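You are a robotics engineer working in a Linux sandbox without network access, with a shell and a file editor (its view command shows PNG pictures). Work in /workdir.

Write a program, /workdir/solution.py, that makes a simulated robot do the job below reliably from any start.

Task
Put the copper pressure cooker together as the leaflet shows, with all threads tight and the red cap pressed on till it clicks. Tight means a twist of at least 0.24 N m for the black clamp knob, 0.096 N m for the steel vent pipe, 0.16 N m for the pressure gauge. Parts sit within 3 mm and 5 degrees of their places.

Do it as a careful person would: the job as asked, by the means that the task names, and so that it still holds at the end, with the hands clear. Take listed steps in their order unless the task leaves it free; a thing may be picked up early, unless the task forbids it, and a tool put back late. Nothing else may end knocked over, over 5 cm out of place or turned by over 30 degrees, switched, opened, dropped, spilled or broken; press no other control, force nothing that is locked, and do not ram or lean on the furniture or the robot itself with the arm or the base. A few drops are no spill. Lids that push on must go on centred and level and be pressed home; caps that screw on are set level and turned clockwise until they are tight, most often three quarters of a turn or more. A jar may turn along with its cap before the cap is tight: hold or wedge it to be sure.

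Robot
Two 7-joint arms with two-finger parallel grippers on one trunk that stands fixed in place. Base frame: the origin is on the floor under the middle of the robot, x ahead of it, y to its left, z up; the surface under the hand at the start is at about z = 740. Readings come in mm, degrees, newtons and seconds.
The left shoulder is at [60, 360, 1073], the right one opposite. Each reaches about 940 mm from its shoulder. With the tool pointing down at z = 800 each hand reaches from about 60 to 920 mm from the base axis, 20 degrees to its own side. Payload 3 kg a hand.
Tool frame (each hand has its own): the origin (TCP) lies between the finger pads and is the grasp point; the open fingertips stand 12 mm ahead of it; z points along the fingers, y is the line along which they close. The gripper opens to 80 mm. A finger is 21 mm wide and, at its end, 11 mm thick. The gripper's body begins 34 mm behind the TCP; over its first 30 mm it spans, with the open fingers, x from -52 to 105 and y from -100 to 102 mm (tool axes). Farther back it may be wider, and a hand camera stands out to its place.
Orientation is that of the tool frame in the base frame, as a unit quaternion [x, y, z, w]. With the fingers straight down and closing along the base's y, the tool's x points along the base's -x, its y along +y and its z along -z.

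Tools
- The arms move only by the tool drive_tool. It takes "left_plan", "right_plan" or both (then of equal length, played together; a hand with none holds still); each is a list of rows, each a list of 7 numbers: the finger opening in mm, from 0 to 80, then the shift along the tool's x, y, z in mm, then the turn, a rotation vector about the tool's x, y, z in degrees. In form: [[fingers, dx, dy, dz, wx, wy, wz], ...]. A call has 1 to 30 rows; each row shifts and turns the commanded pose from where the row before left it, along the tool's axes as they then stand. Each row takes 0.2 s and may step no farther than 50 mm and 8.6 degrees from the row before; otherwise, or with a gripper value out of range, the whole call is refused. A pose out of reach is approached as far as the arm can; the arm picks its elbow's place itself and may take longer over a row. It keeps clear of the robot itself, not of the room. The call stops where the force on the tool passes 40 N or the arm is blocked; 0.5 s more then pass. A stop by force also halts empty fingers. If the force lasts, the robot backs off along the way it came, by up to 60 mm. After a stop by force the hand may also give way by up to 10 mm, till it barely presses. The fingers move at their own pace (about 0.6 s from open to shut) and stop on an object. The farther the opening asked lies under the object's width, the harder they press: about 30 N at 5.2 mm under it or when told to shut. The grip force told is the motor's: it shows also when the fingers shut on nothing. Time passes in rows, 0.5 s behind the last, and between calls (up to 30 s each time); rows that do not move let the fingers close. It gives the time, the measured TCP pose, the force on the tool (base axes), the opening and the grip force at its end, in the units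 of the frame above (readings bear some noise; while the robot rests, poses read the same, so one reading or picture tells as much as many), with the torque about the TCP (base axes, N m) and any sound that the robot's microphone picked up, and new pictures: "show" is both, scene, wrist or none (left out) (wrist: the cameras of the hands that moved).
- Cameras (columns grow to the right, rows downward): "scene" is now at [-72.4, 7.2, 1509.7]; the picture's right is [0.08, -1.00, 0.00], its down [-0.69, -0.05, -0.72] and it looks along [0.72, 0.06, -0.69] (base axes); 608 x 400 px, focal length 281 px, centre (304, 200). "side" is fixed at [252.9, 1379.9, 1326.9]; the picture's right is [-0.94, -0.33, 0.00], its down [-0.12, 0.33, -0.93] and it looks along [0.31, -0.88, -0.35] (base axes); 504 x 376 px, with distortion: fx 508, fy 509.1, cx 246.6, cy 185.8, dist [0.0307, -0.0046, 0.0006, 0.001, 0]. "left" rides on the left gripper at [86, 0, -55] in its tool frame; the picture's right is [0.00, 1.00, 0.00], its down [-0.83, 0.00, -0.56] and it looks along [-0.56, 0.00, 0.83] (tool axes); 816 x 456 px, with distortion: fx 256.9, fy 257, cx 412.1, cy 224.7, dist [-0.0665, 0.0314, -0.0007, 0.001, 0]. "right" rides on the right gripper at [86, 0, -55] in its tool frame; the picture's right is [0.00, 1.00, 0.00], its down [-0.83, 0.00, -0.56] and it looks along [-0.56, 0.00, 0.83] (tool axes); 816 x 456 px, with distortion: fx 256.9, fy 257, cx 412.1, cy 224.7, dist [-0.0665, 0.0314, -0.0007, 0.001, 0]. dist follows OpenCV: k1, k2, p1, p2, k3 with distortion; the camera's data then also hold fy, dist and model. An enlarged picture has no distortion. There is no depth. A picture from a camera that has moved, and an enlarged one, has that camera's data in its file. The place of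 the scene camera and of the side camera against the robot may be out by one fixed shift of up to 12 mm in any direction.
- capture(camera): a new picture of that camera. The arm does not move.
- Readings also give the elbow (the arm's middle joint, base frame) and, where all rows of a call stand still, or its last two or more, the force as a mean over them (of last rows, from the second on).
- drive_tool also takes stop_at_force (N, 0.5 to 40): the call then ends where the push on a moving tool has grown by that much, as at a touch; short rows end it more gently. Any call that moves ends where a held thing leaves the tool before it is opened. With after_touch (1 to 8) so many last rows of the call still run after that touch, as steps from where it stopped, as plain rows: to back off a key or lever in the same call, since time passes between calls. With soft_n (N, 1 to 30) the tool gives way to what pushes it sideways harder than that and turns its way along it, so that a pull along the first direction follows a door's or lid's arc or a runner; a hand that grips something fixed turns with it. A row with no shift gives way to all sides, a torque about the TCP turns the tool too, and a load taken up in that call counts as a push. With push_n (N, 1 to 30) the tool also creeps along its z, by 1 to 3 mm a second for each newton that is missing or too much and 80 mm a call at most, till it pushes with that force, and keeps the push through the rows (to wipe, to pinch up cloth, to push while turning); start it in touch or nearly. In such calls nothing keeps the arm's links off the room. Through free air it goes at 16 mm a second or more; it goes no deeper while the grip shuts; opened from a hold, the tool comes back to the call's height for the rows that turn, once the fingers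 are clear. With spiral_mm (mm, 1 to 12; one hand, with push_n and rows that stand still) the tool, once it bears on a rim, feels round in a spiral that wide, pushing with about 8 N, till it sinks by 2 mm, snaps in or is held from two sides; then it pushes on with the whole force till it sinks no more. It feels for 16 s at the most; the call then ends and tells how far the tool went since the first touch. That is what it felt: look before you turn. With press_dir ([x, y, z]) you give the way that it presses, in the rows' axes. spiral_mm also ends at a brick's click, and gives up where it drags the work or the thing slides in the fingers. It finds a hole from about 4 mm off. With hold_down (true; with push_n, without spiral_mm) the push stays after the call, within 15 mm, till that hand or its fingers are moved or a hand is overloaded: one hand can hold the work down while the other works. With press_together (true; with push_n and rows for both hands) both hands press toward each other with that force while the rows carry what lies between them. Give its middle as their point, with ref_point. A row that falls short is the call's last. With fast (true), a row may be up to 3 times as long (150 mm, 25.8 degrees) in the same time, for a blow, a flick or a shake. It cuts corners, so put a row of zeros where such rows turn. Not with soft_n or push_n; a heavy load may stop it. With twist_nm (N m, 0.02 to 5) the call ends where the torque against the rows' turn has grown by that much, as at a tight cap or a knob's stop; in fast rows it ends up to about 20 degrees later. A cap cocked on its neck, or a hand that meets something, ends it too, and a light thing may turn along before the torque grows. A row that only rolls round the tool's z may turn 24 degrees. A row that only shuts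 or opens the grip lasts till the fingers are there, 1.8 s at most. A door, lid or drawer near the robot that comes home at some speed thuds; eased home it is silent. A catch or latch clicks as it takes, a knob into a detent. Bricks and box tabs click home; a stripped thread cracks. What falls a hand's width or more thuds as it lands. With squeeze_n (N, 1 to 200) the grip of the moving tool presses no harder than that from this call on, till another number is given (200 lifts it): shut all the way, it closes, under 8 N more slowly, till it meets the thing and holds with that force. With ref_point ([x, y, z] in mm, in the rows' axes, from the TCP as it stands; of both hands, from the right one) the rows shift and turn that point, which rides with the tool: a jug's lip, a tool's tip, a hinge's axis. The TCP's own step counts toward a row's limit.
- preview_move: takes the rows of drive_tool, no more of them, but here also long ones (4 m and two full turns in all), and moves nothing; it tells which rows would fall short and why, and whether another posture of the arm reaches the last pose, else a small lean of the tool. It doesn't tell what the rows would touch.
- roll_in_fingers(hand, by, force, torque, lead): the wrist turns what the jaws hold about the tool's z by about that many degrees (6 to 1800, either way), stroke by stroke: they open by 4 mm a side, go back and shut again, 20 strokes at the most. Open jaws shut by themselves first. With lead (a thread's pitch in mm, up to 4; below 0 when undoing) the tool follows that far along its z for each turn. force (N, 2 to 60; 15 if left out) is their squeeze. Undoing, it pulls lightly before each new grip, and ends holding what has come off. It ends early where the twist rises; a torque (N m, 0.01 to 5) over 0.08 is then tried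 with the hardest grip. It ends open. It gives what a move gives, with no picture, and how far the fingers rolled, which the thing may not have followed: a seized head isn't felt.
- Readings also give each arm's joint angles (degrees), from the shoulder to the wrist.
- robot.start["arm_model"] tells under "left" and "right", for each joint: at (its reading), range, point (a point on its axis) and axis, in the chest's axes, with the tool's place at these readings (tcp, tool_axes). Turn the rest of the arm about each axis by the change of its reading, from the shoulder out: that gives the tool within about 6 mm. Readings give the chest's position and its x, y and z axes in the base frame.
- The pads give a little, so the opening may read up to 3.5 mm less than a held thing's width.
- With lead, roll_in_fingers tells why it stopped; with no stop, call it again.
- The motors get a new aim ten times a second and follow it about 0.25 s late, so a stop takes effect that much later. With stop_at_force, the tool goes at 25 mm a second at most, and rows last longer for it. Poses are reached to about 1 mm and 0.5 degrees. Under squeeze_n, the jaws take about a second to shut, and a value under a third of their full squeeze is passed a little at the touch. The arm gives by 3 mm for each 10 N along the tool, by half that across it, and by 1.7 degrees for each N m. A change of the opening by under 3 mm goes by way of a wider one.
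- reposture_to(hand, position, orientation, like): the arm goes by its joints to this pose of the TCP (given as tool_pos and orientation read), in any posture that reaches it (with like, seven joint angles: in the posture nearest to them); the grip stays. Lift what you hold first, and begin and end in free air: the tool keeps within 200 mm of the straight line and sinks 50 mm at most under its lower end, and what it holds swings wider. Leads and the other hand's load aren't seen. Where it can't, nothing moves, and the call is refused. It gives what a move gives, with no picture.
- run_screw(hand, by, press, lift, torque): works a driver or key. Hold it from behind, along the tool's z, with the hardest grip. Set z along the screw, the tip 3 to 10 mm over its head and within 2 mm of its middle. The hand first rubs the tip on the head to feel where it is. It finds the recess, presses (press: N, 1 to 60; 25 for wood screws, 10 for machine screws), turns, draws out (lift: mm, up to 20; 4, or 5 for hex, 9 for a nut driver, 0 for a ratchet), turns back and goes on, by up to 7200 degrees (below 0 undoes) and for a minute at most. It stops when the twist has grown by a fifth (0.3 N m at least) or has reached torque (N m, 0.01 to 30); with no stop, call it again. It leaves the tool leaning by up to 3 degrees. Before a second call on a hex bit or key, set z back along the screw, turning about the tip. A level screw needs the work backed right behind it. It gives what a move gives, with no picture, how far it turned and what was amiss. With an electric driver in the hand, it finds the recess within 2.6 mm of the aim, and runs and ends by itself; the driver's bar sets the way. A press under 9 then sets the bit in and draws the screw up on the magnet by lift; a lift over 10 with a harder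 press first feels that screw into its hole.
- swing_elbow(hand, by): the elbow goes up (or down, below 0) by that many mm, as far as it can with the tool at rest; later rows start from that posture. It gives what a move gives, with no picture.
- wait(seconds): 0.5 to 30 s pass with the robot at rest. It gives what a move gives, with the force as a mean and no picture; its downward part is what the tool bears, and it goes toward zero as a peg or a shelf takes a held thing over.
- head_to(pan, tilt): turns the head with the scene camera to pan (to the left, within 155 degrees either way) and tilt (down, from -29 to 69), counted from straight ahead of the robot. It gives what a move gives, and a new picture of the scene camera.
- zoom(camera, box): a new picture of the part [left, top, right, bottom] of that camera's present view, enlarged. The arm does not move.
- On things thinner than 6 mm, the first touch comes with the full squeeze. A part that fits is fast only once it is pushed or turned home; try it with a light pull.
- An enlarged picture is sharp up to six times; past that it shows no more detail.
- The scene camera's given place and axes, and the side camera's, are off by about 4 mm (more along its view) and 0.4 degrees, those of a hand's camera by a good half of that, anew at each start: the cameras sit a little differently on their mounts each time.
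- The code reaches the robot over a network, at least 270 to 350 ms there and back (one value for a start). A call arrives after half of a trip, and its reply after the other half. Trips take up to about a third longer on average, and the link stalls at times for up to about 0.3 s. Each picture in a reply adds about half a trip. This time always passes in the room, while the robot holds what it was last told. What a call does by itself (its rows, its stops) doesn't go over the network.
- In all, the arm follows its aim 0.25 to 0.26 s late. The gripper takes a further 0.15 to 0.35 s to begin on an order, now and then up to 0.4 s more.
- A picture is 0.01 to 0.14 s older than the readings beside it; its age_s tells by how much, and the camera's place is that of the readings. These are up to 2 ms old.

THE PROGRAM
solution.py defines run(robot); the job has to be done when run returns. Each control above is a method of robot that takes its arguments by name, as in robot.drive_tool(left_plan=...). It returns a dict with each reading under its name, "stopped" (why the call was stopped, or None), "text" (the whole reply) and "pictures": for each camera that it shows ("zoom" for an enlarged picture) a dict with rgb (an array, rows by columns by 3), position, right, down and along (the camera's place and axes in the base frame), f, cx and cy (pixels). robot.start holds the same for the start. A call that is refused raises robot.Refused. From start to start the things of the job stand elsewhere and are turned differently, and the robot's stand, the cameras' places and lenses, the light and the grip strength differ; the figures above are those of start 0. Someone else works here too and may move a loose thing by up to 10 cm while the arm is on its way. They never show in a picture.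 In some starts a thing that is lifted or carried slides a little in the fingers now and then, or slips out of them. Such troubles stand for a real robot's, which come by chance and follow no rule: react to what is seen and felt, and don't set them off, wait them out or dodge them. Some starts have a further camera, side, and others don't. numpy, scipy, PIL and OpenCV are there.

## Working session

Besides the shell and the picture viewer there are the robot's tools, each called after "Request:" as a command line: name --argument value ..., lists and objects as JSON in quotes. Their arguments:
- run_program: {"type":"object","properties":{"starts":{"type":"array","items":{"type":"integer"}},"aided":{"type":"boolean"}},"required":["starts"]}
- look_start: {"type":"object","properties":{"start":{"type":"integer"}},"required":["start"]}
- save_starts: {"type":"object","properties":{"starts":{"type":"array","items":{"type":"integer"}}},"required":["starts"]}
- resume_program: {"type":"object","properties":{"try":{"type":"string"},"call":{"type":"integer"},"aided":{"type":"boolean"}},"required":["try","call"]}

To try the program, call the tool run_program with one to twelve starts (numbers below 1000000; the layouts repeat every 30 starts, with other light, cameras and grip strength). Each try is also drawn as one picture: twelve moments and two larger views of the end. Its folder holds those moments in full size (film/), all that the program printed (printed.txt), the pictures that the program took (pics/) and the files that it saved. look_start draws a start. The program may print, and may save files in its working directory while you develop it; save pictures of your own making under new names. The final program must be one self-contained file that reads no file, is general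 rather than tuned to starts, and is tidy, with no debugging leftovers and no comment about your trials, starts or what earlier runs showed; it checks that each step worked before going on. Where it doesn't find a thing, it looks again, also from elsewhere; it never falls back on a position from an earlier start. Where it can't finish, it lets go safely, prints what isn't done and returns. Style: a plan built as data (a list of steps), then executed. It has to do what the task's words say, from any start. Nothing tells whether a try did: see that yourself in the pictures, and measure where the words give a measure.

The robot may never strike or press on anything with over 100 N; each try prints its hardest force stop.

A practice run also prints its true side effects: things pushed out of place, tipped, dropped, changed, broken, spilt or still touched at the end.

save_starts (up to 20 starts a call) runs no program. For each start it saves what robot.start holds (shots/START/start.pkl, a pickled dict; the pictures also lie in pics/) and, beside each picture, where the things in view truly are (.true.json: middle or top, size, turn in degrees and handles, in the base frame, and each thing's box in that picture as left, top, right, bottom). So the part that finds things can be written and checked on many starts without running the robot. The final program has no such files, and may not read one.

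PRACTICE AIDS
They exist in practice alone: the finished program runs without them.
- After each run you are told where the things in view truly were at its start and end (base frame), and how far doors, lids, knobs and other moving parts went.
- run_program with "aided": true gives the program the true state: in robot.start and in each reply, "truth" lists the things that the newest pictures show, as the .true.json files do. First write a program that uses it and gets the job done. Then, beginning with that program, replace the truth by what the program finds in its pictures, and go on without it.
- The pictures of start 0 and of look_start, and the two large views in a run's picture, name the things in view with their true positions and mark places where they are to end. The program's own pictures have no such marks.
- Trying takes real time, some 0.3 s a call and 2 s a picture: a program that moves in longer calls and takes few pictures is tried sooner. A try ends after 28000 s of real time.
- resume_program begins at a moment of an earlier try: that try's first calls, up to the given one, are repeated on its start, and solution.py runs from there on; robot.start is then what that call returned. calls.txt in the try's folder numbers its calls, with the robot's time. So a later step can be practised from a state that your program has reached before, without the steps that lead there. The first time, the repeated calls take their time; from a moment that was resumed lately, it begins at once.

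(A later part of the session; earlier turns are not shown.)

```bash
cd /workdir; cat src/k_fitter.py
```

```text
# ---------------------------------------------------------------------------------------------
# Handling the parts
# ---------------------------------------------------------------------------------------------

OFF_CENTRE, OFF_SEAT, OFF_HEIGHT, OFF_ANGLE = 2.6, 4.5, 2.8, 4.5
GENTLE, CAREFUL = 4.0, 8.0
FIRST_TURN, TRIAL_STEP = 119, 4
STIRS = (1.0, 1.8, 2.6, 1.5)
IN_CORNER, OVER_FLOOR = 10.7, 10.5


class Fitter:
    """The steps of the job. Each raises Trouble if it did not work, and can then be begun again."""

    def __init__(self, cell):
        self.cell, self.scout, self.planner = cell, Scout(cell), Planner(cell)
        self.origin, self.grip, self.tries = None, None, collections.Counter()

    def approach(self, part, move, hand):
        """Brings the hand down to a pose at a part, following the part as it is seen; gives the pose reached."""
        cell, arm, self.grip = self.cell, move.arm, move.grip
        cell.use(arm)
        cell.travel(arm, raised(hand, 110))
        views = []
        for height in (45, 12):
            views.append(self.scout.look_at(part))
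            hand = self.renew(part, views) @ hand
            arm.opening = move.grip.opening
            if arm.move(raised(hand, height), 5, stop_at_force=CAREFUL)["stopped"]:
                raise Trouble(f"the hand met something over the {part.name}")
        arm.settle(raised(hand, 12))
        touched = arm.lower(12, 2, CAREFUL)
        if place_of(arm.pose)[2] > hand[2, 3] + (3 if touched else 5):
            raise Trouble(f"the hand met something beside the {part.name}")
        if not touched:
            arm.settle(hand)
        return hand

    def renew(self, part, views, may_tilt=True):
        """Takes a part's pose from new views and gives the motion from the old one."""
        try:
            pose = self.scout.track(part, views, may_tilt)
        except Trouble:
            if part.small and not part.base:
                part.lose()
            raise
        motion = part.motion(part.pose, pose)
        self.cell.relocate(part, pose)
        return motion

    def renew_base(self, base, part, views):
        """Takes the pose of the thing that a part goes on from new views."""
        landmark = self.cell.landmark(base)
        self.renew(base if landmark is part else landmark, views, may_tilt=False)
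        if landmark not in (base, part):
            under = raised(levelled(landmark.pose), TABLE - landmark.pose[2, 3])
            base.pose = fit(base.shape, under, views, SNUG, 2, self.cell.scenery([base]))[0]

    def shut(self, part, squeeze):
        arm = self.cell.arm
        arm.set_fingers(SHUT, squeeze_n=squeeze)
        if not max(self.grip.width - 6, 0.8) < arm.width < self.grip.width + 2.5:
            raise Trouble(f"the fingers shut to {arm.width:.0f} mm on the {part.name}")

    def take(self, part, move):
        cell, arm = self.cell, move.arm
        self.approach(part, move, move.stances[0].hand)
        self.shut(part, FULL_SQUEEZE)
        part.pose = turn(Z * move.grip.skew, place_of(arm.pose)) @ part.pose
        cell.load, cell.hold, self.origin = part, inverse(arm.pose) @ part.pose, part.pose
        if why := arm.move(raised(arm.aim, 30), 5, stop_at_force=15)["stopped"]:
            self.let_go()
            part.lose()
            raise Trouble(f"the {part.name} does not come up ({why})")
        self.scout.check_hold()
        clear = cell.way_up(arm)
        if flat_distance(place_of(clear), place_of(arm.aim)) > 1 and arm.move(clear, 5, stop_at_force=CAREFUL)["stopped"]:
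            raise Trouble(f"the {part.name} does not come out from under the pot")

    def let_go(self):
        """Opens the fingers a little and draws them up."""
        cell, arm = self.cell, self.cell.arm
        if cell.load:
            cell.load.pose, cell.load = arm.pose @ cell.hold, None
        arm.set_fingers(max(arm.width + 2 * GRIP_GAP * (arm.opening == SHUT), arm.opening))
        arm.follow(arm.within_reach(arm.line(raised(arm.aim, 60), 10)))

    def put_down(self, move):
        """Sets the load down on the table, at the end of a move."""
        cell, arm, part = self.cell, self.cell.arm, self.cell.load
        pose, stance = move.stations[1].pose, move.stances[1]

        def hand(height):
            return part.motion(stance.hand @ cell.hold, raised(pose, stance.drop + height)) @ stance.hand

        cell.travel(arm, hand(25))
        self.scout.check_hold()
        arm.move(hand(12), 5, stop_at_force=CAREFUL)
        arm.lower(12 if stance.drop else 18, 1.5, GENTLE)
        self.let_go()
        if part.small:
            place = part.middle * [1, 1, 0] + Z * TABLE
            part.lose()
            self.scout.identify(place, [part])
            if part.pose is None:
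                raise Trouble(f"the {part.name} is not where it was put down")

    def fetch(self, part, targets):
        """Takes a part up with a grip in which it can go to one of the targets, and gives that move."""
        for other in self.planner.in_the_way(part):
            self.put_aside(other)
        for _ in range(4):
            move = self.planner.first_move(part, targets)
            self.take(part, move)
            if move.stations[1] in targets:
                return move
            self.put_down(move)
        raise Trouble(f"the {part.name} can't be brought into a grip that suits")

    def put_aside(self, part):
        self.put_down(self.fetch(part, self.planner.stopovers(part, 0)))

    def slide(self, move):
        """Slides the closed cooker over the table by the handle of its lid."""
        cell, arm, lid = self.cell, move.arm, self.cell.parts["lid"]
        if not arm:
            raise Trouble("no hand can slide the cooker back")
        goal, start = place_of(move.stations[1].pose), self.approach(lid, move, move.stances[0].hand)
        self.shut(lid, FULL_SQUEEZE)
        arm.move(shift((goal - place_of(lid.pose)) * [1, 1, 0]) @ arm.aim, 3, stop_at_force=25)
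        cell.relocate(lid, shift((place_of(arm.pose) - place_of(start)) * [1, 1, 0]) @ lid.pose)
        self.let_go()
        self.renew_base(lid.base, None, self.scout.look_round(lid, also_wide=True))
        if flat_distance(place_of(lid.pose), goal) > 12:
            raise Trouble("the cooker did not slide all the way")

    def bring_out(self, part):
        """If a part lies close under the cooker: slides that aside, puts the part in the open and slides the cooker back."""
        cell, aside = self.cell, self.planner.slide_away_from(part)
        if aside:
            cell.vacated = cell.parts["lid"].pose if cell.vacated is None else cell.vacated
            self.slide(aside)
        if cell.vacated is not None:
            if flat_distance(part.middle, place_of(cell.vacated)) < 170:
                self.put_aside(part)
            self.slide(self.planner.slide_to(cell.vacated))
            cell.vacated = None

    def set_on(self, part, seat, stance):
        """Lowers the load onto its seat, lined up with the base as the camera sees both."""
        cell, arm, base = self.cell, self.cell.arm, self.cell.parts[seat.base]
        rest = (seat.rest or seat.place[2]) + stance.drop
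        play = np.clip((seat.entry - rest) / 2, 1.8, 3.0 + stance.drop / 6)

        def hand(height):
            return part.motion(stance.hand @ cell.hold, seat.pose(base, height)) @ stance.hand

        def excess():
            return (inverse(base.pose) @ arm.pose @ cell.hold)[2, 3] - rest

        def sink():
            touched = arm.lower(excess() + 6 * (not stance.drop), np.clip(excess() / 25, 1, 2), GENTLE)
            if touched and seat.rest and not seat.thread:
                arm.hold_still(10, push_n=10, press_dir=arm.down)
            return touched

        for _ in range(2):
            cell.travel(arm, hand(seat.entry + 50))
            views = []
            for height in (18, 4):
                if not seat.blind:
                    margin = (-part.radius - 12, part.radius + 12)
                    around = carry(seat.pose(base, seat.entry), lattice(margin, margin, (-15, 3)))
                    views += [self.scout.look(around), self.scout.look()]
                    self.renew_base(base, part, views)
                self.scout.check_hold()
                if arm.move(hand(seat.entry + height), 5, stop_at_force=CAREFUL)["stopped"]:
                    raise Trouble(f"the {part.name} met something over its place")
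            arm.settle(hand(seat.entry + 4), 0.4)
            if seat.roomy:
                if arm.lower(excess() - 4, 2, GENTLE):
                    arm.move(raised(arm.aim, 3))
                arm.settle(hand(rest + excess()), 0.4)
            if not sink():
                if not stance.drop:
                    raise Trouble(f"the {part.name} finds nothing to rest on")
                return arm.settle(hand(rest), 0.4)
            if seat.thread:
                arm.wind(min(stance.stroke, FIRST_TURN), place_of(arm.pose @ cell.hold), push_n=5, press_dir=arm.down)
            for radius in STIRS:
                if excess() >= play:
                    arm.stir(radius, 0.7, place_of(arm.pose @ cell.hold))
                    sink()
            back_up = raised(arm.aim, seat.entry + 45 - rest - excess())
            if excess() < play or arm.move(back_up, 3, stop_at_force=CAREFUL)["stopped"]:
                return
        raise Trouble(f"the {part.name} does not go down onto its seat")

    def fault(self, part, height=None):
        """Tells how a part is off its seat, if it is. One not yet home may stand as high as that, and a little aslant."""
        base, home = self.cell.parts[part.seat.base], part.seat.place[2]
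        level = np.clip((inverse(base.pose) @ part.pose)[2, 3], home, height or home)
        motion = part.motion(part.pose, part.seat.pose(base, level))
        miss, angle = carry(motion, part.middle) - part.middle, np.linalg.norm(turn_of(motion))
        if flat_distance(miss, 0) > OFF_SEAT or abs(miss[2]) > OFF_HEIGHT or angle > (2 * OFF_ANGLE if height else OFF_ANGLE):
            return f"the {part.name} is {np.linalg.norm(miss):.1f} mm and {angle:.1f} degrees off its place"

    def inspect(self, part, height=None):
        """Checks from two sides that a part sits at its seat."""
        views = self.scout.look_round(part, also_wide=True)
        self.renew_base(part.base, part, views)
        try:
            part.pose = self.scout.track(part, views)
        except Trouble:
            part.lose()
            raise
        if self.fault(part, height):
            raise Misplaced(self.fault(part, height))

    def is_set(self, part):
        """Whether a part is on its seat, or next to it where the fingers can't get at it."""
        near = np.linalg.norm(place_of(part.pose) - place_of(part.seat.pose(self.cell.parts[part.seat.base]))) < 14
        return not self.fault(part, part.seat.rest) or near and not self.planner.can_take(part)

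    def mount(self, part, seat, anew=False):
        """Puts a part on its seat, unless it is there already and is not to be set anew."""
        cell, base, part.seat = self.cell, self.cell.parts[seat.base], seat
        if not part.base:
            twins = [other for other in cell.standing_parts() if other.shape is part.shape and not other.base]
            nearest = min(twins, key=lambda twin: flat_distance(twin.middle, place_of(seat.pose(base))))
            part.pose, nearest.pose = nearest.pose, part.pose
        if anew or not (part.base or self.is_set(part)):
            part.base = None
            self.bring_out(part)
            if seat.blind:
                self.renew_base(base, part, self.scout.look_round(base, also_wide=True))
            target = Station(cell, part, seat.pose(base, seat.rest), seat.drop, 3.0 if seat.thread else 0.0)
            stance = self.fetch(part, [target]).stances[1]
            self.set_on(part, seat, stance)
            self.let_go()
            part.pose = part.motion(part.pose, seat.pose(base, seat.rest)) @ part.pose
            part.turned = min(stance.stroke, FIRST_TURN)
        part.base, part.flaw = base, None
        try:
            self.inspect(part, seat.rest)
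        except Misplaced as fault:
            if self.planner.can_take(part):
                part.base = None
                raise
            part.flaw = f"{fault}, where the fingers can't get at it"

    def nudge(self, cross, pusher):
        """Pushes a cross to the middle of its seat with the foot of a tall part, set into the corner between two bars."""
        cell, seat = self.cell, cross.seat.pose(cross.base)
        goal = standing(place_of(seat), heading(cross.pose[:3, 0]))
        miss = carry(inverse(goal), cross.middle) * [1, 1, 0]

        def foot(back, height=0):
            return goal @ shift(np.sign(miss) * (IN_CORNER + back) + Z * (OVER_FLOOR + height))

        def hand(back, height=0):
            return pusher.motion(move.stances[1].hand @ cell.hold, foot(back, height)) @ move.stances[1].hand

        run_up = np.minimum(np.abs(miss) + 3.5, 5.8)
        move = self.fetch(pusher, [Station(cell, pusher, foot(run_up))])
        cell.travel(move.arm, hand(run_up, 110))
        self.scout.check_hold()
        for back, height, step in ((run_up, 12, 5), (run_up, 0, 2), (1, 0, 1), (0, 0, 1), (3, 0, 1)):
            if move.arm.move(hand(back, height), step, stop_at_force=CAREFUL)["stopped"]:
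                raise Trouble(f"the {pusher.name} met something in the {cross.base.name}")
            move.arm.settle(hand(back, height), 0.5)
        cross.pose = goal
        self.put_down(Move(move.cost, move.arm, move.grip, move.stations[::-1]))

    def centre(self, part, limits, pusher=None):
        """Brings a part nearer to the middle of its roomy seat, with one try for each limit that it is still off by."""

        def offset():
            return flat_distance(part.middle, place_of(part.seat.pose(part.base)))

        while self.tries[part] < len(limits) and offset() > limits[self.tries[part]]:
            self.tries[part] += 1
            if pusher:
                self.nudge(part, self.cell.parts[pusher])
            self.mount(part, part.seat, anew=not pusher and self.planner.can_take(part))
        if offset() > OFF_CENTRE:
            part.flaw = f"the {part.name} lies {offset():.1f} mm off the middle"

    def screw(self, part, short_by=0):
        """Turns a part down its thread till it is tight, or only till it is so many degrees short of its seat.

        It is run down in so light a grip that the fingers slip before the thread comes to harm. Then the
        torque is tried in a grip that slips a little above the goal, and in a harder one if that slips too soon.
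        """
        thread, seat = part.seat.thread, part.seat
        goal = 1.2 * thread.torque + 0.035
        light, firm = max(0.7 * goal / thread.friction, 8), 1.15 * goal / thread.friction
        move = self.planner.visit(part, part.grips, seat.pose(part.base), stroke_cost=16)
        arm, stance = move.arm, move.stances[0]
        start = self.approach(part, move, part.motion(move.stations[0].pose, levelled(part.pose)) @ stance.hand)
        start = inverse(part.pose) @ start

        def height():
            return part.pose[2, 3] - seat.pose(part.base)[2, 3]

        def go_back(angle):
            arm.set_fingers(move.grip.opening)
            arm.wind(-angle, place_of(part.pose))
            arm.settle(part.pose @ start, 0.9)

        def run_down(total):
            for angle in np.diff(steps_up_to(total, total / (stance.stroke - 1)), prepend=0):
                lead = np.clip(height(), 0, thread.pitch * angle / 360)
                self.shut(part, light)
                arm.follow([raised(arm.aim, -max(lead, 0.5))])
                arm.wind(angle, place_of(part.pose))
                part.turned, part.pose = part.turned + angle, raised(part.pose, -lead)
                go_back(angle)

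        part.turned = min(part.turned, thread.turn - 360 * (height() - 1.8) / thread.pitch)
        if part.turned < thread.turn - short_by:
            run_down(thread.turn - short_by - part.turned + 20)
        if short_by:
            self.let_go()
            return self.inspect(part, seat.place[2] + thread.pitch * short_by / 360)
        for _ in range(8):
            self.shut(part, firm)
            turned, torque = self.try_torque(part, goal)
            if torque >= goal:
                self.let_go()
                return self.inspect(part)
            go_back(turned)
            if torque < 0.5 * goal:
                run_down(200)
            else:
                firm *= 1.18
        raise Trouble(f"the {part.name} does not get tight")

    def try_torque(self, part, goal):
        """Turns in small steps till the torque reaches the goal or stays low.

        Gives the turn, and the highest mean of two readings in a row.
        """
        arm, torques, highest = self.cell.arm, [], 0.0
        while len(torques) < SHORTEST_STROKE // TRIAL_STEP and highest < goal and (len(torques) < 5 or highest > 0.3 * goal):
            arm.follow([turn(-Z * TRIAL_STEP, place_of(part.pose)) @ arm.aim])
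            torques.append(arm.torque_about(place_of(part.pose)))
            highest = max(highest, sum(torques[-2:]) / 2)
        return TRIAL_STEP * len(torques), highest

    def press(self, part, forces):
        """Presses a part home with the shut fingers, harder each time, till it has clicked."""
        move = self.planner.visit(part, fingertips_over(Z * (part.shape.box[1, 2] + 4)), part.pose)
        arm = move.arm
        hand = self.approach(part, move, move.stances[0].hand)
        for force in forces:
            arm.lower(14, 1, GENTLE)
            arm.hold_still(10, push_n=force, press_dir=arm.down)
            arm.move(hand, 3)
            if [sound for sound in self.cell.link.sounds if sound in ("snap", "pop")][-1:] == ["snap"]:
                self.let_go()
                part.pose = part.motion(part.pose, part.seat.pose(part.base)) @ part.pose
                return self.inspect(part)
        raise Trouble(f"the {part.name} has not clicked")

    def recover(self):
        """Frees the hand after some trouble, and takes back its load unless that is stuck. The last grip is liked less."""
        cell, arm, part = self.cell, self.cell.arm, self.cell.load
        if not arm:
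            return
        if self.grip:
            self.grip.cost += 1.5
        upward = arm.within_reach(arm.line(raised(arm.aim, 30), 5))
        if part and arm.width > 1.5 and not arm.follow(upward, stop_at_force=15)["stopped"]:
            cell.travel(arm, raised(self.origin @ inverse(cell.hold), 40))
            arm.lower(50, 2, GENTLE)
        self.let_go()
        if part:
            part.lose()
```

View /workdir/runs/047_start110/film.png

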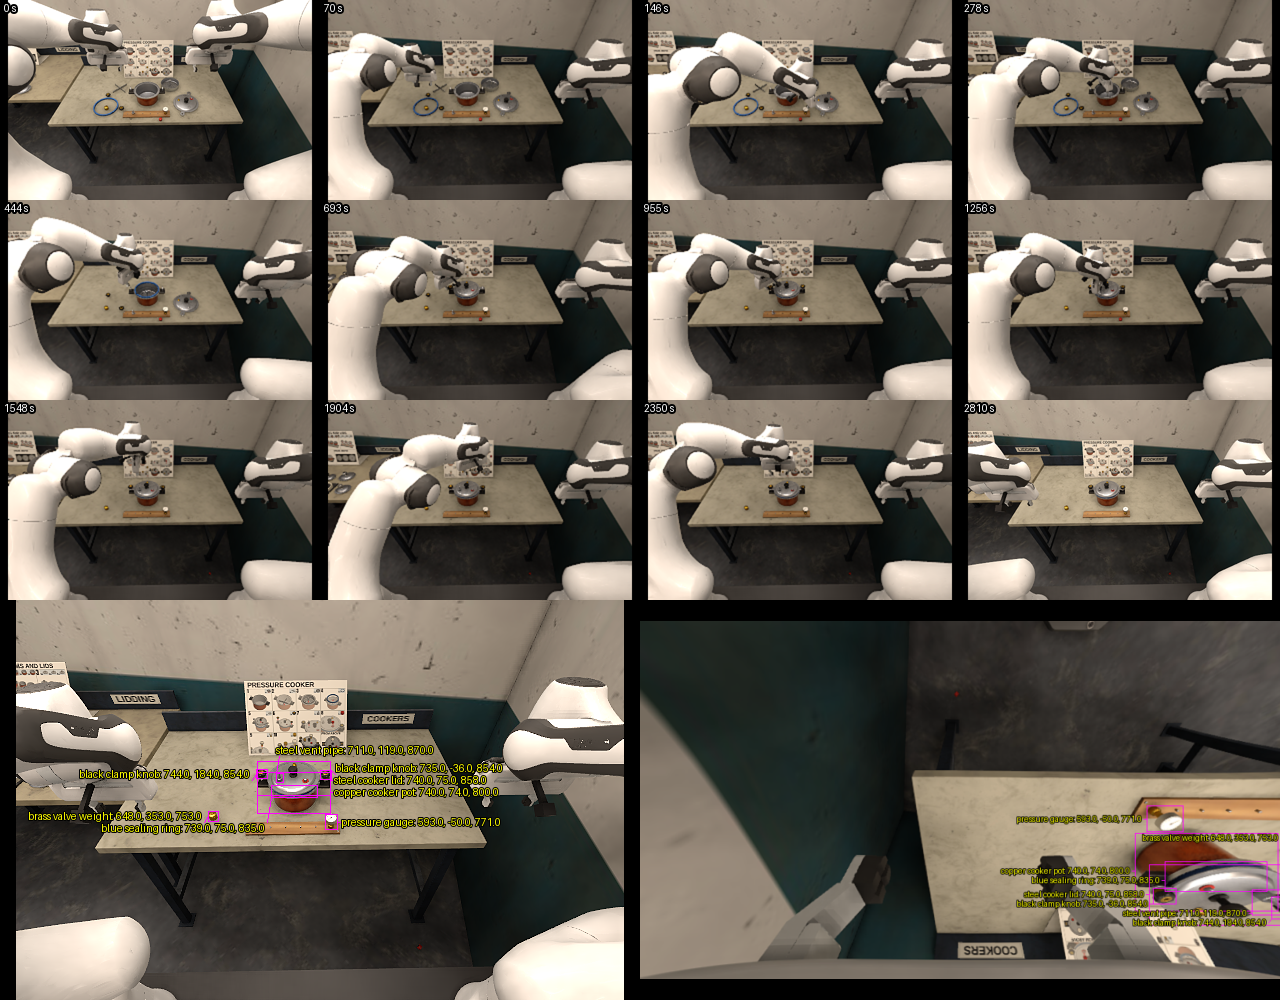

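```bash
cd /workdir; cat src/d_arm.py; cat src/f_parts.py
```

```text
# ---------------------------------------------------------------------------------------------
# Arms
# ---------------------------------------------------------------------------------------------

OPEN, SHUT = 80.0, 0.0
ROWS_PER_CALL = 30
GIVE = 0.3
FULL_SQUEEZE = 200
ARM_LENGTH, STRAIGHT_ELBOW, LEAST_SLACK = 719.0, 27.0, 3.0
FARTHEST_ACROSS, FOREARM_RADIUS = 235.0, 52.0


class Kinematics:
    """The joint model of one arm, for many poses at a time."""

    def __init__(self, model, chest):
        self.rest = np.array(model["at"], float)
        self.axes = unit(model["axis"]) @ chest[:3, :3].T
        self.points = carry(chest, model["point"])
        self.screws = np.array([np.block([[np.cross(np.eye(3), axis), np.cross(point, axis)[:, None]], [np.zeros(4)]])
                                for axis, point in zip(self.axes, self.points)])
        self.tool = chest @ frame(np.array(model["tool_axes"]).T, model["tcp"])
        self.limits = np.array(model["range"], float)
        self.shoulder = self.points[0]
        self.sense = np.sign(self.axes[0][2])
        self.reserve = 0.0

    def forward(self, joints):
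        """Tool poses, and the axes and places of the joints."""
        change = np.radians(joints - self.rest)[..., None, None]
        poses = np.eye(4) + np.sin(change) * self.screws + (1 - np.cos(change)) * (self.screws @ self.screws)
        for joint in range(1, 7):
            poses[:, joint] = poses[:, joint - 1] @ poses[:, joint]
        axes, points = (np.einsum("njab,jb->nja", poses[..., :3, :3], vectors) for vectors in (self.axes, self.points))
        return poses[:, -1] @ self.tool, axes, points + place_of(poses)

    def forearm(self, joints):
        """The middles of balls that together take up the room of the wrist and the forearm."""
        _, axes, points = self.forward(joints)
        ways = np.stack([axes[:, 5], unit(points[:, 3] - points[:, 5])], axis=1)
        return points[:, 5:6] + lattice(spread(84, 42), (0, 70, 140)) @ ways

    def solve(self, poses):
        """Elbow-up joint angles for these poses, and the slack of each: degrees to a joint's limit or mm to full stretch."""
        poses = np.reshape(poses, (-1, 4, 4))
        out = heading(place_of(poses) - 200 * axis_of(poses) - self.shoulder)
        joints = np.tile([0.0, 35, 0, 95, 0, 50, 0], (len(poses), 1))
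        joints[:, 0] = self.sense * out
        middle = self.limits[6].mean()
        joints[:, 6] = middle + wrap(self.sense * (out - self.twist(poses)) - middle)
        for _ in range(25):
            now, axes, points = self.forward(joints)
            miss = np.concatenate([(place_of(poses) - place_of(now)) / 200,
                                   np.radians(turn_of(poses @ inverse(now))),
                                   -0.02 * np.radians(joints[:, 2:3])], axis=1)
            jacobian = np.zeros((len(poses), 7, 7))
            jacobian[:, :3] = np.cross(axes, place_of(now)[:, None] - points).transpose(0, 2, 1) / 200
            jacobian[:, 3:6] = axes.transpose(0, 2, 1)
            jacobian[:, 6, 2] = 0.02
            normal = jacobian.transpose(0, 2, 1) @ jacobian + 2e-3 * np.eye(7)
            step = np.degrees(np.linalg.solve(normal, jacobian.transpose(0, 2, 1) @ miss[..., None])[..., 0])
            joints += step * np.minimum(1, 20 / np.abs(step).max(axis=1, keepdims=True).clip(1e-9))
            joints[:, 3] = np.maximum(joints[:, 3], 30)
            if np.abs(step).max() < 0.05:
                break
        joints[:, 6] = middle + wrap(joints[:, 6] - middle)
        slack = np.minimum(joints - self.limits[:, 0], self.limits[:, 1] - joints)
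        to_stretch = ARM_LENGTH * (1 - np.cos(np.radians(joints[:, 3] - STRAIGHT_ELBOW) / 2))
        slack[:, 3] = np.minimum(slack[:, 3], to_stretch - self.reserve)
        slack[:, 2], slack[:, 4], slack[:, 6] = 55 - np.abs(joints[:, 2]), 90 - np.abs(joints[:, 4]), slack[:, 6] - 15
        across = -np.sign(self.shoulder[1]) * carry(poses, [Z * 0, Z * -200])[..., 1]
        slack = np.c_[slack, (FARTHEST_ACROSS - across) / 5]
        reached = np.abs(miss[:, :6]).max(axis=1) < 0.005
        return joints, np.where(reached, slack.min(axis=1), -90.0)

    @staticmethod
    def twist(poses):
        """The yaw of a hand once its lean is taken out."""
        quaternion = Rotation.from_matrix((poses @ FINGERS_DOWN)[..., :3, :3]).as_quat()
        return wrap(2 * np.degrees(np.arctan2(quaternion[..., 2], quaternion[..., 3])))


class Link:
    """The robot's controls, with its newest readings and the sounds heard so far."""

    def __init__(self, robot):
        self.robot, self.readings, self.sounds = robot, dict(robot.start), []

    def call(self, control, **arguments):
        try:
            reply = getattr(self.robot, control)(**arguments)
        except self.robot.Refused as refusal:
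            raise Trouble(f"{control} was refused: {refusal}") from None
        self.readings.update({key: value for key, value in reply.items() if key != "pictures"})
        heard = [line for line in reply["text"].splitlines() if line.startswith("heard")]
        self.sounds += [word for line in heard for word in re.findall("[a-z]+", line)[1:]]
        return reply


class Arm:
    """One arm with its gripper."""

    def __init__(self, link, name):
        self.link, self.name = link, name
        start = link.readings
        chest = frame(np.array(start["chest axes"]).T, start["chest position"])
        self.kinematics = Kinematics(start["arm_model"][name], chest)
        self.side = np.sign(self.kinematics.shoulder[1])
        self.opening = OPEN
        self.aim = self.pose

    def reading(self, what):
        return np.array(self.link.readings[f"{self.name}_{what}"], float)

    @property
    def pose(self):
        return frame(Rotation.from_quat(self.reading("orientation")).as_matrix(), self.reading("tool_pos"))

    @property
    def width(self):
        return float(self.reading("grip_width"))

    @property
    def force(self):
        return self.reading("ft_force")

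    @property
    def down(self):
        """Straight down, in the tool's axes."""
        return [float(v) for v in -self.aim[2, :3]]

    def torque_about(self, point):
        """The torque against a clockwise turn about the upright through a point."""
        return (self.reading("wrist_torque") + np.cross(place_of(self.pose) - point, self.force) / 1000)[2]

    def slack(self, poses):
        return self.kinematics.solve(poses)[1]

    def within_reach(self, poses):
        """The poses, with those that are too far out drawn in toward the shoulder."""
        poses = np.array(poses)
        inward = unit((self.kinematics.shoulder - place_of(poses)) * [1, 1, 0])
        short = flat_distance(place_of(poses), self.kinematics.shoulder) > 600
        for _ in range(30):
            if short.any():
                short[short] = self.slack(poses[short]) < LEAST_SLACK
                poses[short, :3, 3] += 6 * inward[short]
        return list(poses)

    def raise_elbow(self):
        """Brings the elbow back over the arm if it has wandered to one side."""
        if abs(self.reading("joint angles")[2]) > 20:
            self.link.call("swing_elbow", hand=self.name, by=150)
            self.aim = self.pose

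    def follow(self, way, **options):
        """Drives along a way of poses and finger openings, one row each, and gives the last reply."""
        for first in range(0, len(way), ROWS_PER_CALL):
            rows = []
            for item in way[first:first + ROWS_PER_CALL]:
                pose, self.opening = (self.aim, item) if np.isscalar(item) else (item, self.opening)
                step = inverse(self.aim) @ pose
                rows.append([round(float(v), 4) for v in (self.opening, *place_of(step), *turn_of(step))])
                self.aim = pose
            reply = self.link.call("drive_tool", **{f"{self.name}_plan": rows}, **options)
            gap, spin = place_of(self.pose) - place_of(self.aim), turn_of(self.pose @ inverse(self.aim))
            if reply["stopped"] or "push_n" in options or np.linalg.norm(gap) > 5 or np.linalg.norm(spin) > 2:
                self.aim = shift(-GIVE * (self.force @ axis_of(self.pose)) * axis_of(self.pose)) @ self.pose
            elif np.linalg.norm(self.force) < 2.5:
                self.aim = shift(gap / 3) @ turn(spin / 3, place_of(self.aim)) @ self.aim
            if "out of reach" in reply["text"]:
                self.aim, self.kinematics.reserve = self.pose, min(self.kinematics.reserve + 3, 9)
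                raise Trouble(f"the {self.name} hand fell short of its aim")
            if reply["stopped"]:
                break
        return reply

    def line(self, target, step=35.0, start=None):
        """Poses along the straight way to the target."""
        start = self.aim if start is None else start
        way, spin = place_of(target) - place_of(start), turn_of(target @ inverse(start))
        return [shift(way * t) @ turn(spin * t, place_of(start)) @ start
                for t in steps_up_to(1, max(np.linalg.norm(way) / step, np.linalg.norm(spin) / 8))]

    def arc(self, start, target, step=40.0):
        """Poses along a straight way on which the hand turns round the side that its last joint allows."""
        kinematics = self.kinematics
        ends = np.array([start, target])
        joints, _ = kinematics.solve(ends)
        twists = kinematics.twist(ends)
        expected = kinematics.sense * (np.diff(joints[:, 0]) - np.diff(joints[:, 6]))[0]
        spin = expected + wrap(twists[1] - twists[0] - expected)
        leans = [turn_of(swing(-Z, axis_of(end))) for end in ends]
        way = place_of(target) - place_of(start)
        angle = np.hypot(spin, np.linalg.norm(leans[1] - leans[0])) + 0.2 * np.linalg.norm(leans[1] - leans[0])
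        return [shift(place_of(start) + way * t) @ turn(leans[0] * (1 - t) + leans[1] * t)
                @ turn(Z * (twists[0] + spin * t)) @ FINGERS_DOWN
                for t in steps_up_to(1, max(np.linalg.norm(way) / step, angle / 7.5))]

    def move(self, target, step=35.0, **options):
        return self.follow(self.line(target, step) + [target], **options)

    def hold_still(self, rows=2, **options):
        return self.follow([self.aim] * rows, **options)

    def settle(self, target, within=0.6):
        """Nudges the aim till the hand reads as being at the target, or bears on something."""
        for _ in range(5):
            way, spin = place_of(target) - place_of(self.pose), turn_of(target @ inverse(self.pose))
            way, spin = way * (np.abs(way) > within), spin * (np.abs(spin) > 0.7 * within)
            if not way.any() and not spin.any() or max(np.hypot(*self.force[:2]), self.force[2]) > 3:
                break
            aim = shift(way) @ turn(spin, place_of(self.aim)) @ self.aim
            if self.follow(self.line(aim, 4) + [aim], stop_at_force=8)["stopped"]:
                break

    def set_fingers(self, opening, **options):
        return self.follow([min(opening, OPEN), self.aim], **options)

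    def wind(self, angle, about, **options):
        """Turns the hand clockwise about the upright through a point."""
        if tilt_of(self.aim) > 178 and flat_distance(place_of(self.pose), about) < 1.5:
            way = [self.aim @ turn(Z * done) for done in steps_up_to(angle, abs(angle) / 23.9)]
        else:
            way = [turn(-Z * done, about) @ self.aim for done in steps_up_to(angle, abs(angle) / 8)]
        if self.follow(way + way[-1:], **options)["stopped"]:
            raise Trouble(f"the {self.name} hand was stopped in a turn")

    def stir(self, radius, twist, about):
        """Bears down lightly while circling and twisting to and fro about a point, to find the way past a rim."""
        way = [shift(radius * toward(angle)) @ turn(Z * twist * np.sin(np.radians(2.5 * angle)), about) @ self.aim
               for angle in np.arange(0.0, 720, 40)]
        self.follow(way + [self.aim], push_n=3, press_dir=self.down)

    def lower(self, depth, step=1.0, force=4.0):
        """Goes straight down and tells whether it touched something on the way."""
        return bool(self.move(raised(self.aim, -depth), step, stop_at_force=force)["stopped"])


# ---------------------------------------------------------------------------------------------
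# The parts. Each has its origin in the middle of its foot; the pot's handles and the lid's ears lie along x.
# ---------------------------------------------------------------------------------------------

STUDS = [(-110.0, 0.0), (110.0, 0.0)]
PIPE_POST, CAP_POST, GAUGE_POST = (-43.45, -30.45), (43.45, -30.45), (0.0, 53.0)
TURN_STEP = 15
GRIP_GAP = 4.5
SMALL_LEANS = (0, 8, -8, 16, -16, 25, -25, 35, -35, 45, -45)
ALL_LEANS = (*SMALL_LEANS, *range(55, 170, 10), *range(-55, -170, -10), 180)


def hexagon(radius, at):
    return toward(np.arange(30.0, 390, 60))[:, :2] * radius + at


def post(radius, bottom, top, at):
    return Lathe([(0, bottom), (radius, bottom), (radius, top - 1), (radius - 1, top), (0, top)], at=at)


def lobes():
    angles = np.arange(0.0, 360, 10)
    return toward(angles)[:, :2] * (16.6 - 1.28 * np.cos(np.radians(6 * angles)))[:, None]


POT = Shape(
    Lathe([(0, 0), (76, 0), (77.7, 1), (77.7, 86), (90.5, 86), (90.5, 93.75), (87.4, 93.75), (87.4, 89.7),
           (76.25, 89.7), (76.25, 6.1), (74, 4), (0, 4)], creases=(5, 6, 7, 8, 9)),
    *[block((0.71 * x, 1.14 * x), (-23.3, 23.3), (73.4, 83.9), creases=False) for x, _ in STUDS],
    *[post(3.97, 83, 120, at) for at in STUDS])
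TRIVET = Shape(block((-66.9, 66.9), (-1.35, 1.35), (0, 15.4)), block((-1.35, 1.35), (-66.9, 66.9), (0, 15.3)))
INSERT = Shape(Lathe([(0, 0), (70.9, 0), (71.7, 36), (70.1, 36), (69.3, 4.8), (3.95, 3), (3.95, 49), (9.85, 49),
                      (9.85, 61.3), (0, 61.3)], creases=(3, 4, 8)))
RING = Shape(Lathe([(76.4, 0), (85.5, 0), (85.5, 9.8), (76.4, 9.8)], creases=(2, 3)))
LID = Shape(
    Lathe([(0, 0), (74, 0), (74, 6.9), (89.1, 6.9), (89.1, 10.7), (76.9, 10.7), (71.4, 17), (50, 18), (0, 18)], (4, 5)),
    Lathe([(0, 17), (13.8, 17), (13.8, 20.8), (6.75, 20.8), (6.75, 34.2), (12.7, 34.2), (15.7, 36.6), (15.7, 45.3),
           (13.3, 48.8), (0, 48.8)]),
    *[Lathe([(4.9, 7), (14.65, 7), (14.65, 10.6), (4.9, 10.6)], (2, 3), at) for at in STUDS],
    Prism(hexagon(7.8, PIPE_POST), 16, 19.35), post(2.55, 17, 27.9, PIPE_POST),
    Prism(hexagon(8.9, GAUGE_POST), 16, 19.45), post(4.7, 17, 28.7, GAUGE_POST),
    cylinder(10.9, 16, 19.5, CAP_POST, creases=(2,)), post(5.95, 17, 27.3, CAP_POST),
    unseen=[block((0.78 * x, 0.93 * x), (-12, 12), (6.6, 11.1)) for x, _ in STUDS])
KNOB = Shape(Prism(lobes(), 9.5, 17, creases=False), Prism(0.88 * lobes(), 7.8, 18.4),
             Lathe([(4.2, 0), (9.6, 0), (9.6, 10.5), (9.8, 11.5), (9.8, 18.55), (4.2, 18.55)], creases=(0, 1, 4, 5)))
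PIPE = Shape(Lathe([(0, 8), (2.8, 8), (2.8, 0), (9.9, 0), (9.9, 11.2), (3.55, 11.2), (3.55, 30), (2.45, 31.85), (0, 31.85)],
                   creases=(2, 3, 4, 5)))
CAP = Shape(Lathe([(0, 7), (6.2, 7), (6.2, 0), (10.3, 0), (10.3, 13.25), (6.1, 15.2), (0, 16)], creases=(2, 3, 4)))
GAUGE = Shape(Lathe([(0, 9), (5, 9), (5, 0), (9.3, 0), (9.3, 9.9), (5.7, 12.45), (5.7, 33.55), (18.95, 33.55), (18.95, 45.05),
                     (16.85, 45.9), (0, 45.9)], creases=(2, 3, 4, 5, 7, 8, 9)))
WEIGHT = Shape(Lathe([(0, 13.8), (4, 13.8), (5.3, 0), (13.2, 0), (13.2, 14.5), (13.2, 20.4), (5.7, 22.7), (5.7, 25.15),
                      (0, 25.6)], creases=(2, 3, 4, 5, 6, 7)))
BOARD = Shape(block((-155, 155), (-26, 26), (0, 7.6)), *[cylinder(2.25, 7, 13.3, (x, 0)) for x in range(-125, 150, 50)])
LEAFLET = Shape(block((0, 6), (-208, 208), (0, 4)),
                unseen=[block((6 + z / 2, 170), (-208, 208), (z, z + 30)) for z in range(0, 270, 30)])
SMALL_THING = Shape(cylinder(24, 0, 46))

RED, BRASS, BLUE, BLACK, STEEL = (4.35, 1.8, 0.35), (4.4, 0.6, 1.7), (4.7, -0.9, -0.6), (4.1, 0.1, 0.2), (4.8, 0.1, 0.2)
TONE_SCATTER = (0.5, 0.5, 0.6)


@dataclass(eq=False)
class Grip:
    """A pose of the hand in a part's frame, the width between the pads, and how little it is liked.

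    A thin wall may be taken askew; the part then swings into line as the fingers shut.
    """
    pose: np.ndarray
    width: float
    cost: float
    skew: float = 0.0

    @property
    def opening(self):
        return self.width + 2 * GRIP_GAP + 0.8 * abs(self.skew) if self.width else SHUT


def grips(places, width, yaws=(0,), leans=SMALL_LEANS, shallows=(0,), cost=0.0):
    """Grips with the pads at one of the places, the first of which is the best, or held back by one of the shallows."""
    return [Grip(hand_pose(place, yaw, lean) @ shift(0, 0, -PAD_MIDDLE - shallow), width,
                 cost + rank + min(abs(lean), 90) / 8 + shallow / 4)
            for rank, place in enumerate(places) for yaw in yaws for lean in leans for shallow in shallows]


def askew(straight):
    return [Grip(grip.pose, grip.width, grip.cost + abs(skew) / 10, skew)
            for grip in straight if grip.width < 5 for skew in (-45, -30, -15, 15, 30, 45)]


def fingertips_over(place):
    """Poses of the shut hand with the lowest edge of its fingertips at a place."""
    return [Grip(hand_pose(place, 0, lean) @ shift(-10.5 * np.sign(lean), 0, -12), SHUT, abs(lean) / 2) for lean in SMALL_LEANS]


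@dataclass(eq=False)
class Part:
    """A thing on the table.

    It looks the same after each turn by its period. A large one is searched for by its edges at one
    level; a small one may also lie on its side, at one of the given tilts. Its marks have its tone.
    Once mounted, it has a seat on another part, its base; it may have been turned down a thread, or
    have a flaw that can't be mended. While it is lost, it has no pose but a last one.
    """
    name: str
    shape: Shape
    period: float
    grips: list = ()
    level: float = None
    lying: tuple = ()
    tone: tuple = None
    marks: np.ndarray = None
    pose: np.ndarray = None
    last: np.ndarray = None
    base: "Part" = None
    seat: "Seat" = None
    turned: float = 0.0
    flaw: str = None

    def __post_init__(self):
        self.points = self.shape.surface(np.clip(self.shape.size / 40, 2.5, 12))
        self.marks = self.points if self.marks is None else self.marks
        self.round = self.period < 90
        self.turns = np.array([turn(Z * angle) for angle in np.arange(0, 360, TURN_STEP if self.round else self.period)])
        self.radius = flat_distance(self.points, 0).max()

    @property
    def middle(self):
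        return carry(self.pose, self.shape.middle)

    @property
    def root(self):
        return self.base.root if self.base else self

    @property
    def small(self):
        return self.level is None

    def lose(self):
        self.last = self.last if self.pose is None else self.pose
        self.pose = self.base = None

    def lowest(self, pose):
        return carry(pose, self.points)[:, 2].min()

    def slanted(self, pose, tilts, step, yaws=(0,)):
        """Poses that are tilted every way, each with its lowest point as high as in the given one."""
        poses = [turn(tilt * toward(way) + Z * yaw, carry(pose, self.shape.middle)) @ levelled(pose)
                 for tilt in tilts for way in range(0, 360, step if tilt else 360) for yaw in yaws]
        return [raised(other, self.lowest(pose) - self.lowest(other)) for other in poses]

    def resting(self, place, tilt=0.0, yaw=0.0):
        """The pose with its middle over a place and its lowest point at that height."""
        pose = turn(Z * yaw) @ turn(Y * tilt)
        foot = carry(pose, self.shape.middle * Z) * [1, 1, 0] + Z * self.lowest(pose)
        return shift(place - foot) @ pose

    def motion(self, start, goal):
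        """The least motion that takes it from one pose to another, or to one that is just as good."""
        here, there = carry(start, self.shape.middle * Z), carry(goal, self.shape.middle * Z)
        motion = shift(there - here) @ swing(axis_of(start), axis_of(goal), here)
        spin = 0.0 if self.round else wrap(heading((inverse(goal) @ motion @ start)[:3, 0]), self.period)
        return turn(-spin * axis_of(goal), there) @ motion


@dataclass
class Thread:
    """Pitch, the turn down to the seat, the least torque, and the torque that 1 N of squeeze passes on."""
    pitch: float
    turn: float
    torque: float
    friction: float


@dataclass
class Seat:
    """The place of a part's foot in the frame of its base.

    Coming down, the foot may first meet the base at the entry height. Merely set on, it rests at the
    rest height. Where the hand can't follow it down, it is let go from no more than the drop.
    At a blind seat, the part hides its base from the camera on the way down. A roomy one does not centre it.
    """
    base: str
    place: tuple
    entry: float
    rest: float = None
    drop: float = 0.0
    thread: Thread = None
    blind: bool = False
    roomy: bool = False

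    def pose(self, base, height=None):
        return base.pose @ shift(*self.place[:2], self.place[2] if height is None else height)


def kit():
    """The things on the table, by name."""

    def round_grips(heights, width):
        return grips(np.outer(heights, Z), width, leans=ALL_LEANS, shallows=(0, 4.5))

    collar = toward(np.arange(0.0, 360, 20)) * 8.5 + [*CAP_POST, 19.5]
    parts = [
        Part("pot", POT, 180, level=89),
        Part("ring", RING, TURN_STEP, grips([(0, 81, 12.5)], 9, yaws=(0, 180)), level=9.8, tone=BLUE),
        Part("lid", LID, 360, grips([(0, 0, 41)], 31.4, range(0, 360, TURN_STEP)), level=12, tone=RED, marks=collar),
        Part("insert", INSERT, TURN_STEP, grips([(0, 0, 55)], 19.7)
             + grips([(-3, 0, 55)], 19.7, leans=(35, 45), shallows=(4.5,))
             + grips([(0, 70.7, 31)], 4.5, yaws=(0, 180), leans=(25, 35, 40), cost=4), level=36, tone=STEEL),
        Part("trivet", TRIVET, 90, grips([(0, 0, 10)], 26, yaws=(45,), leans=SMALL_LEANS[:5], shallows=(3.5,))
             + grips([(x, 0, 13.5) for x in (16, -16, -45, -58)], 3.5, shallows=(0, 6), cost=3), level=15.4),
        Part("board", BOARD, 180, level=7.6),
        Part("leaflet", LEAFLET, 360, level=2),
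        *[Part(name, KNOB, 60, round_grips((16, 13, 9), 35.8), lying=(90, 49), tone=BLACK)
          for name in ("first knob", "second knob")],
        Part("vent pipe", PIPE, TURN_STEP, round_grips((11, 6), 19.8), lying=(90, 108), tone=STEEL),
        Part("cap", CAP, TURN_STEP, round_grips((11.5, 7, 4), 20.6), lying=(90,), tone=RED),
        Part("gauge", GAUGE, TURN_STEP, round_grips((39.5, 36.5), 37.9) + round_grips((6,), 18.6), lying=(74, 90), tone=STEEL),
        Part("weight", WEIGHT, TURN_STEP, round_grips((14, 10), 26.4), lying=(90,), tone=BRASS)]
    return {part.name: part for part in parts}
```

```bash
cd /workdir/runs/047_start110; awk '$2>1330 && $2<1520' calls.txt | cut -c1-200 | head -150; ls pics | sed -n '300,520p' | grep png | tr '\n' ' '
```

```text
632 1330.2 s drive_tool
633 1331.8 s drive_tool
634 1333.9 s drive_tool
635 1335.1 s drive_tool
636 1337.1 s drive_tool
637 1338.2 s drive_tool
638 1339.9 s drive_tool
639 1341.1 s drive_tool
640 1342.1 s drive_tool
641 1343.2 s drive_tool
642 1344.6 s drive_tool
643 1346.8 s drive_tool
644 1350.7 s drive_tool
645 1351.0 s zoom
646 1351.6 s capture
647 1358.2 s drive_tool
648 1358.5 s zoom
649 1358.9 s capture
650 1367.3 s drive_tool
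651 1367.7 s zoom
652 1371.7 s drive_tool
653 1372.0 s zoom
654 1374.8 s drive_tool
655 1376.1 s drive_tool
656 1377.3 s drive_tool
657 1378.5 s drive_tool
658 1379.8 s drive_tool
659 1382.0 s drive_tool
660 1383.2 s drive_tool
661 1384.5 s drive_tool
662 1385.9 s drive_tool
663 1388.1 s drive_tool
664 1388.4 s zoom
665 1392.9 s drive_tool
666 1394.5 s drive_tool
667 1396.6 s drive_tool
668 1399.2 s drive_tool
669 1402.4 s drive_tool
670 1402.7 s capture
671 1405.3 s drive_tool
672 1405.7 s capture
673 1409.0 s drive_tool
674 1409.4 s capture
675 1411.0 s drive_tool
676 1412.8 s drive_tool
677 1413.1 s capture
678 1416.3 s drive_tool
679 1417.4 s swing_elbow
680 1419.8 s drive_tool
681 1420.2 s capture
682 1422.9 s drive_tool
683 1423.2 s capture
684 1426.5 s drive_tool
685 1426.8 s capture
686 1428.6 s drive_tool
687 1430.2 s drive_tool
688 1430.5 s capture
689 1441.0 s drive_tool
690 1441.4 s zoom
691 1445.6 s drive_tool
692 1445.9 s zoom
693 1449.0 s drive_tool
694 1453.0 s drive_tool
695 1456.0 s drive_tool
696 1456.3 s zoom
697 1460.6 s drive_tool
698 1460.9 s zoom
699 1464.9 s drive_tool
700 1465.2 s zoom
701 1469.2 s drive_tool
702 1469.5 s zoom
703 1472.2 s drive_tool
704 1474.4 s drive_tool
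705 1474.8 s zoom
706 1479.0 s drive_tool
707 1479.3 s zoom
708 1483.3 s drive_tool
709 1483.6 s zoom
710 1487.9 s drive_tool
711 1488.4 s zoom
712 1492.8 s drive_tool
713 1493.1 s zoom
714 1497.3 s drive_tool
715 1497.7 s zoom
716 1500.5 s drive_tool
717 1500.8 s zoom
718 1504.9 s drive_tool
719 1505.3 s zoom
720 1508.1 s drive_tool
721 1508.4 s zoom
722 1512.4 s drive_tool
723 1512.7 s zoom
724 1515.9 s drive_tool
725 1516.2 s zoom
726 1518.6 s drive_tool
1256_zoom.png 1258_zoom.png 1260_zoom.png 1262_zoom.png 1268_left.png 1270_left.png 1272_left.png 1275_left.png 1278_right.png 1280_right.png 1282_right.png 1285_right.png 1287_zoom.png 1289_zoom.png 1292_zoom.png 1295_zoom.png 1299_zoom.png 1301_zoom.png 1304_zoom.png 1307_zoom.png 1310_zoom.png 1314_zoom.png 1317_zoom.png 1319_zoom.png 1321_zoom.png 1323_zoom.png 1325_zoom.png 1327_zoom.png 1330_zoom.png 1332_zoom.png 1334_zoom.png 1337_zoom.png 1340_zoom.png 1342_zoom.png 1344_zoom.png 1346_zoom.png 1348_zoom.png 134_zoom.png 1350_zoom.png 1352_zoom.png 1354_zoom.png 1357_zoom.png 135_left.png 1360_zoom.png 1362_zoom.png 1364_zoom.png 1366_zoom.png 1368_zoom.png 1370_zoom.png 1372_zoom.png 1374_zoom.png 1376_zoom.png 1378_zoom.png 137_zoom.png 1381_zoom.png 1385_zoom.png 1387_zoom.png 1389_zoom.png 138_left.png 1391_zoom.png 1394_zoom.png 1396_zoom.png 1398_zoom.png 1400_zoom.png 1402_zoom.png 1404_zoom.png 143_zoom.png 145_zoom.png 153_zoom.png 155_zoom.png 156_right.png 157_zoom.png 159_zoom.png 160_right.png 161_zoom.png 177_zoom.png 178_left.png 180_zoom.png 181_left.png 185_zoom.png 187_zoom.png 192_zoom.png 196_zoom.png 197_left.png 198_zoom.png 200_zoom.png 201_left.png 202_zoom.png 213_zoom.png 214_left.png 216_zoom.png 217_left.png 219_zoom.png 220_left.png 222_zoom.png 223_left.png 229_zoom.png 231_zoom.png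 239_zoom.png 241_zoom.png 243_zoom.png 253_zoom.png 254_right.png 256_zoom.png 257_right.png 262_zoom.png 264_zoom.png 270_zoom.png 272_zoom.png 273_left.png 274_zoom.png 
```

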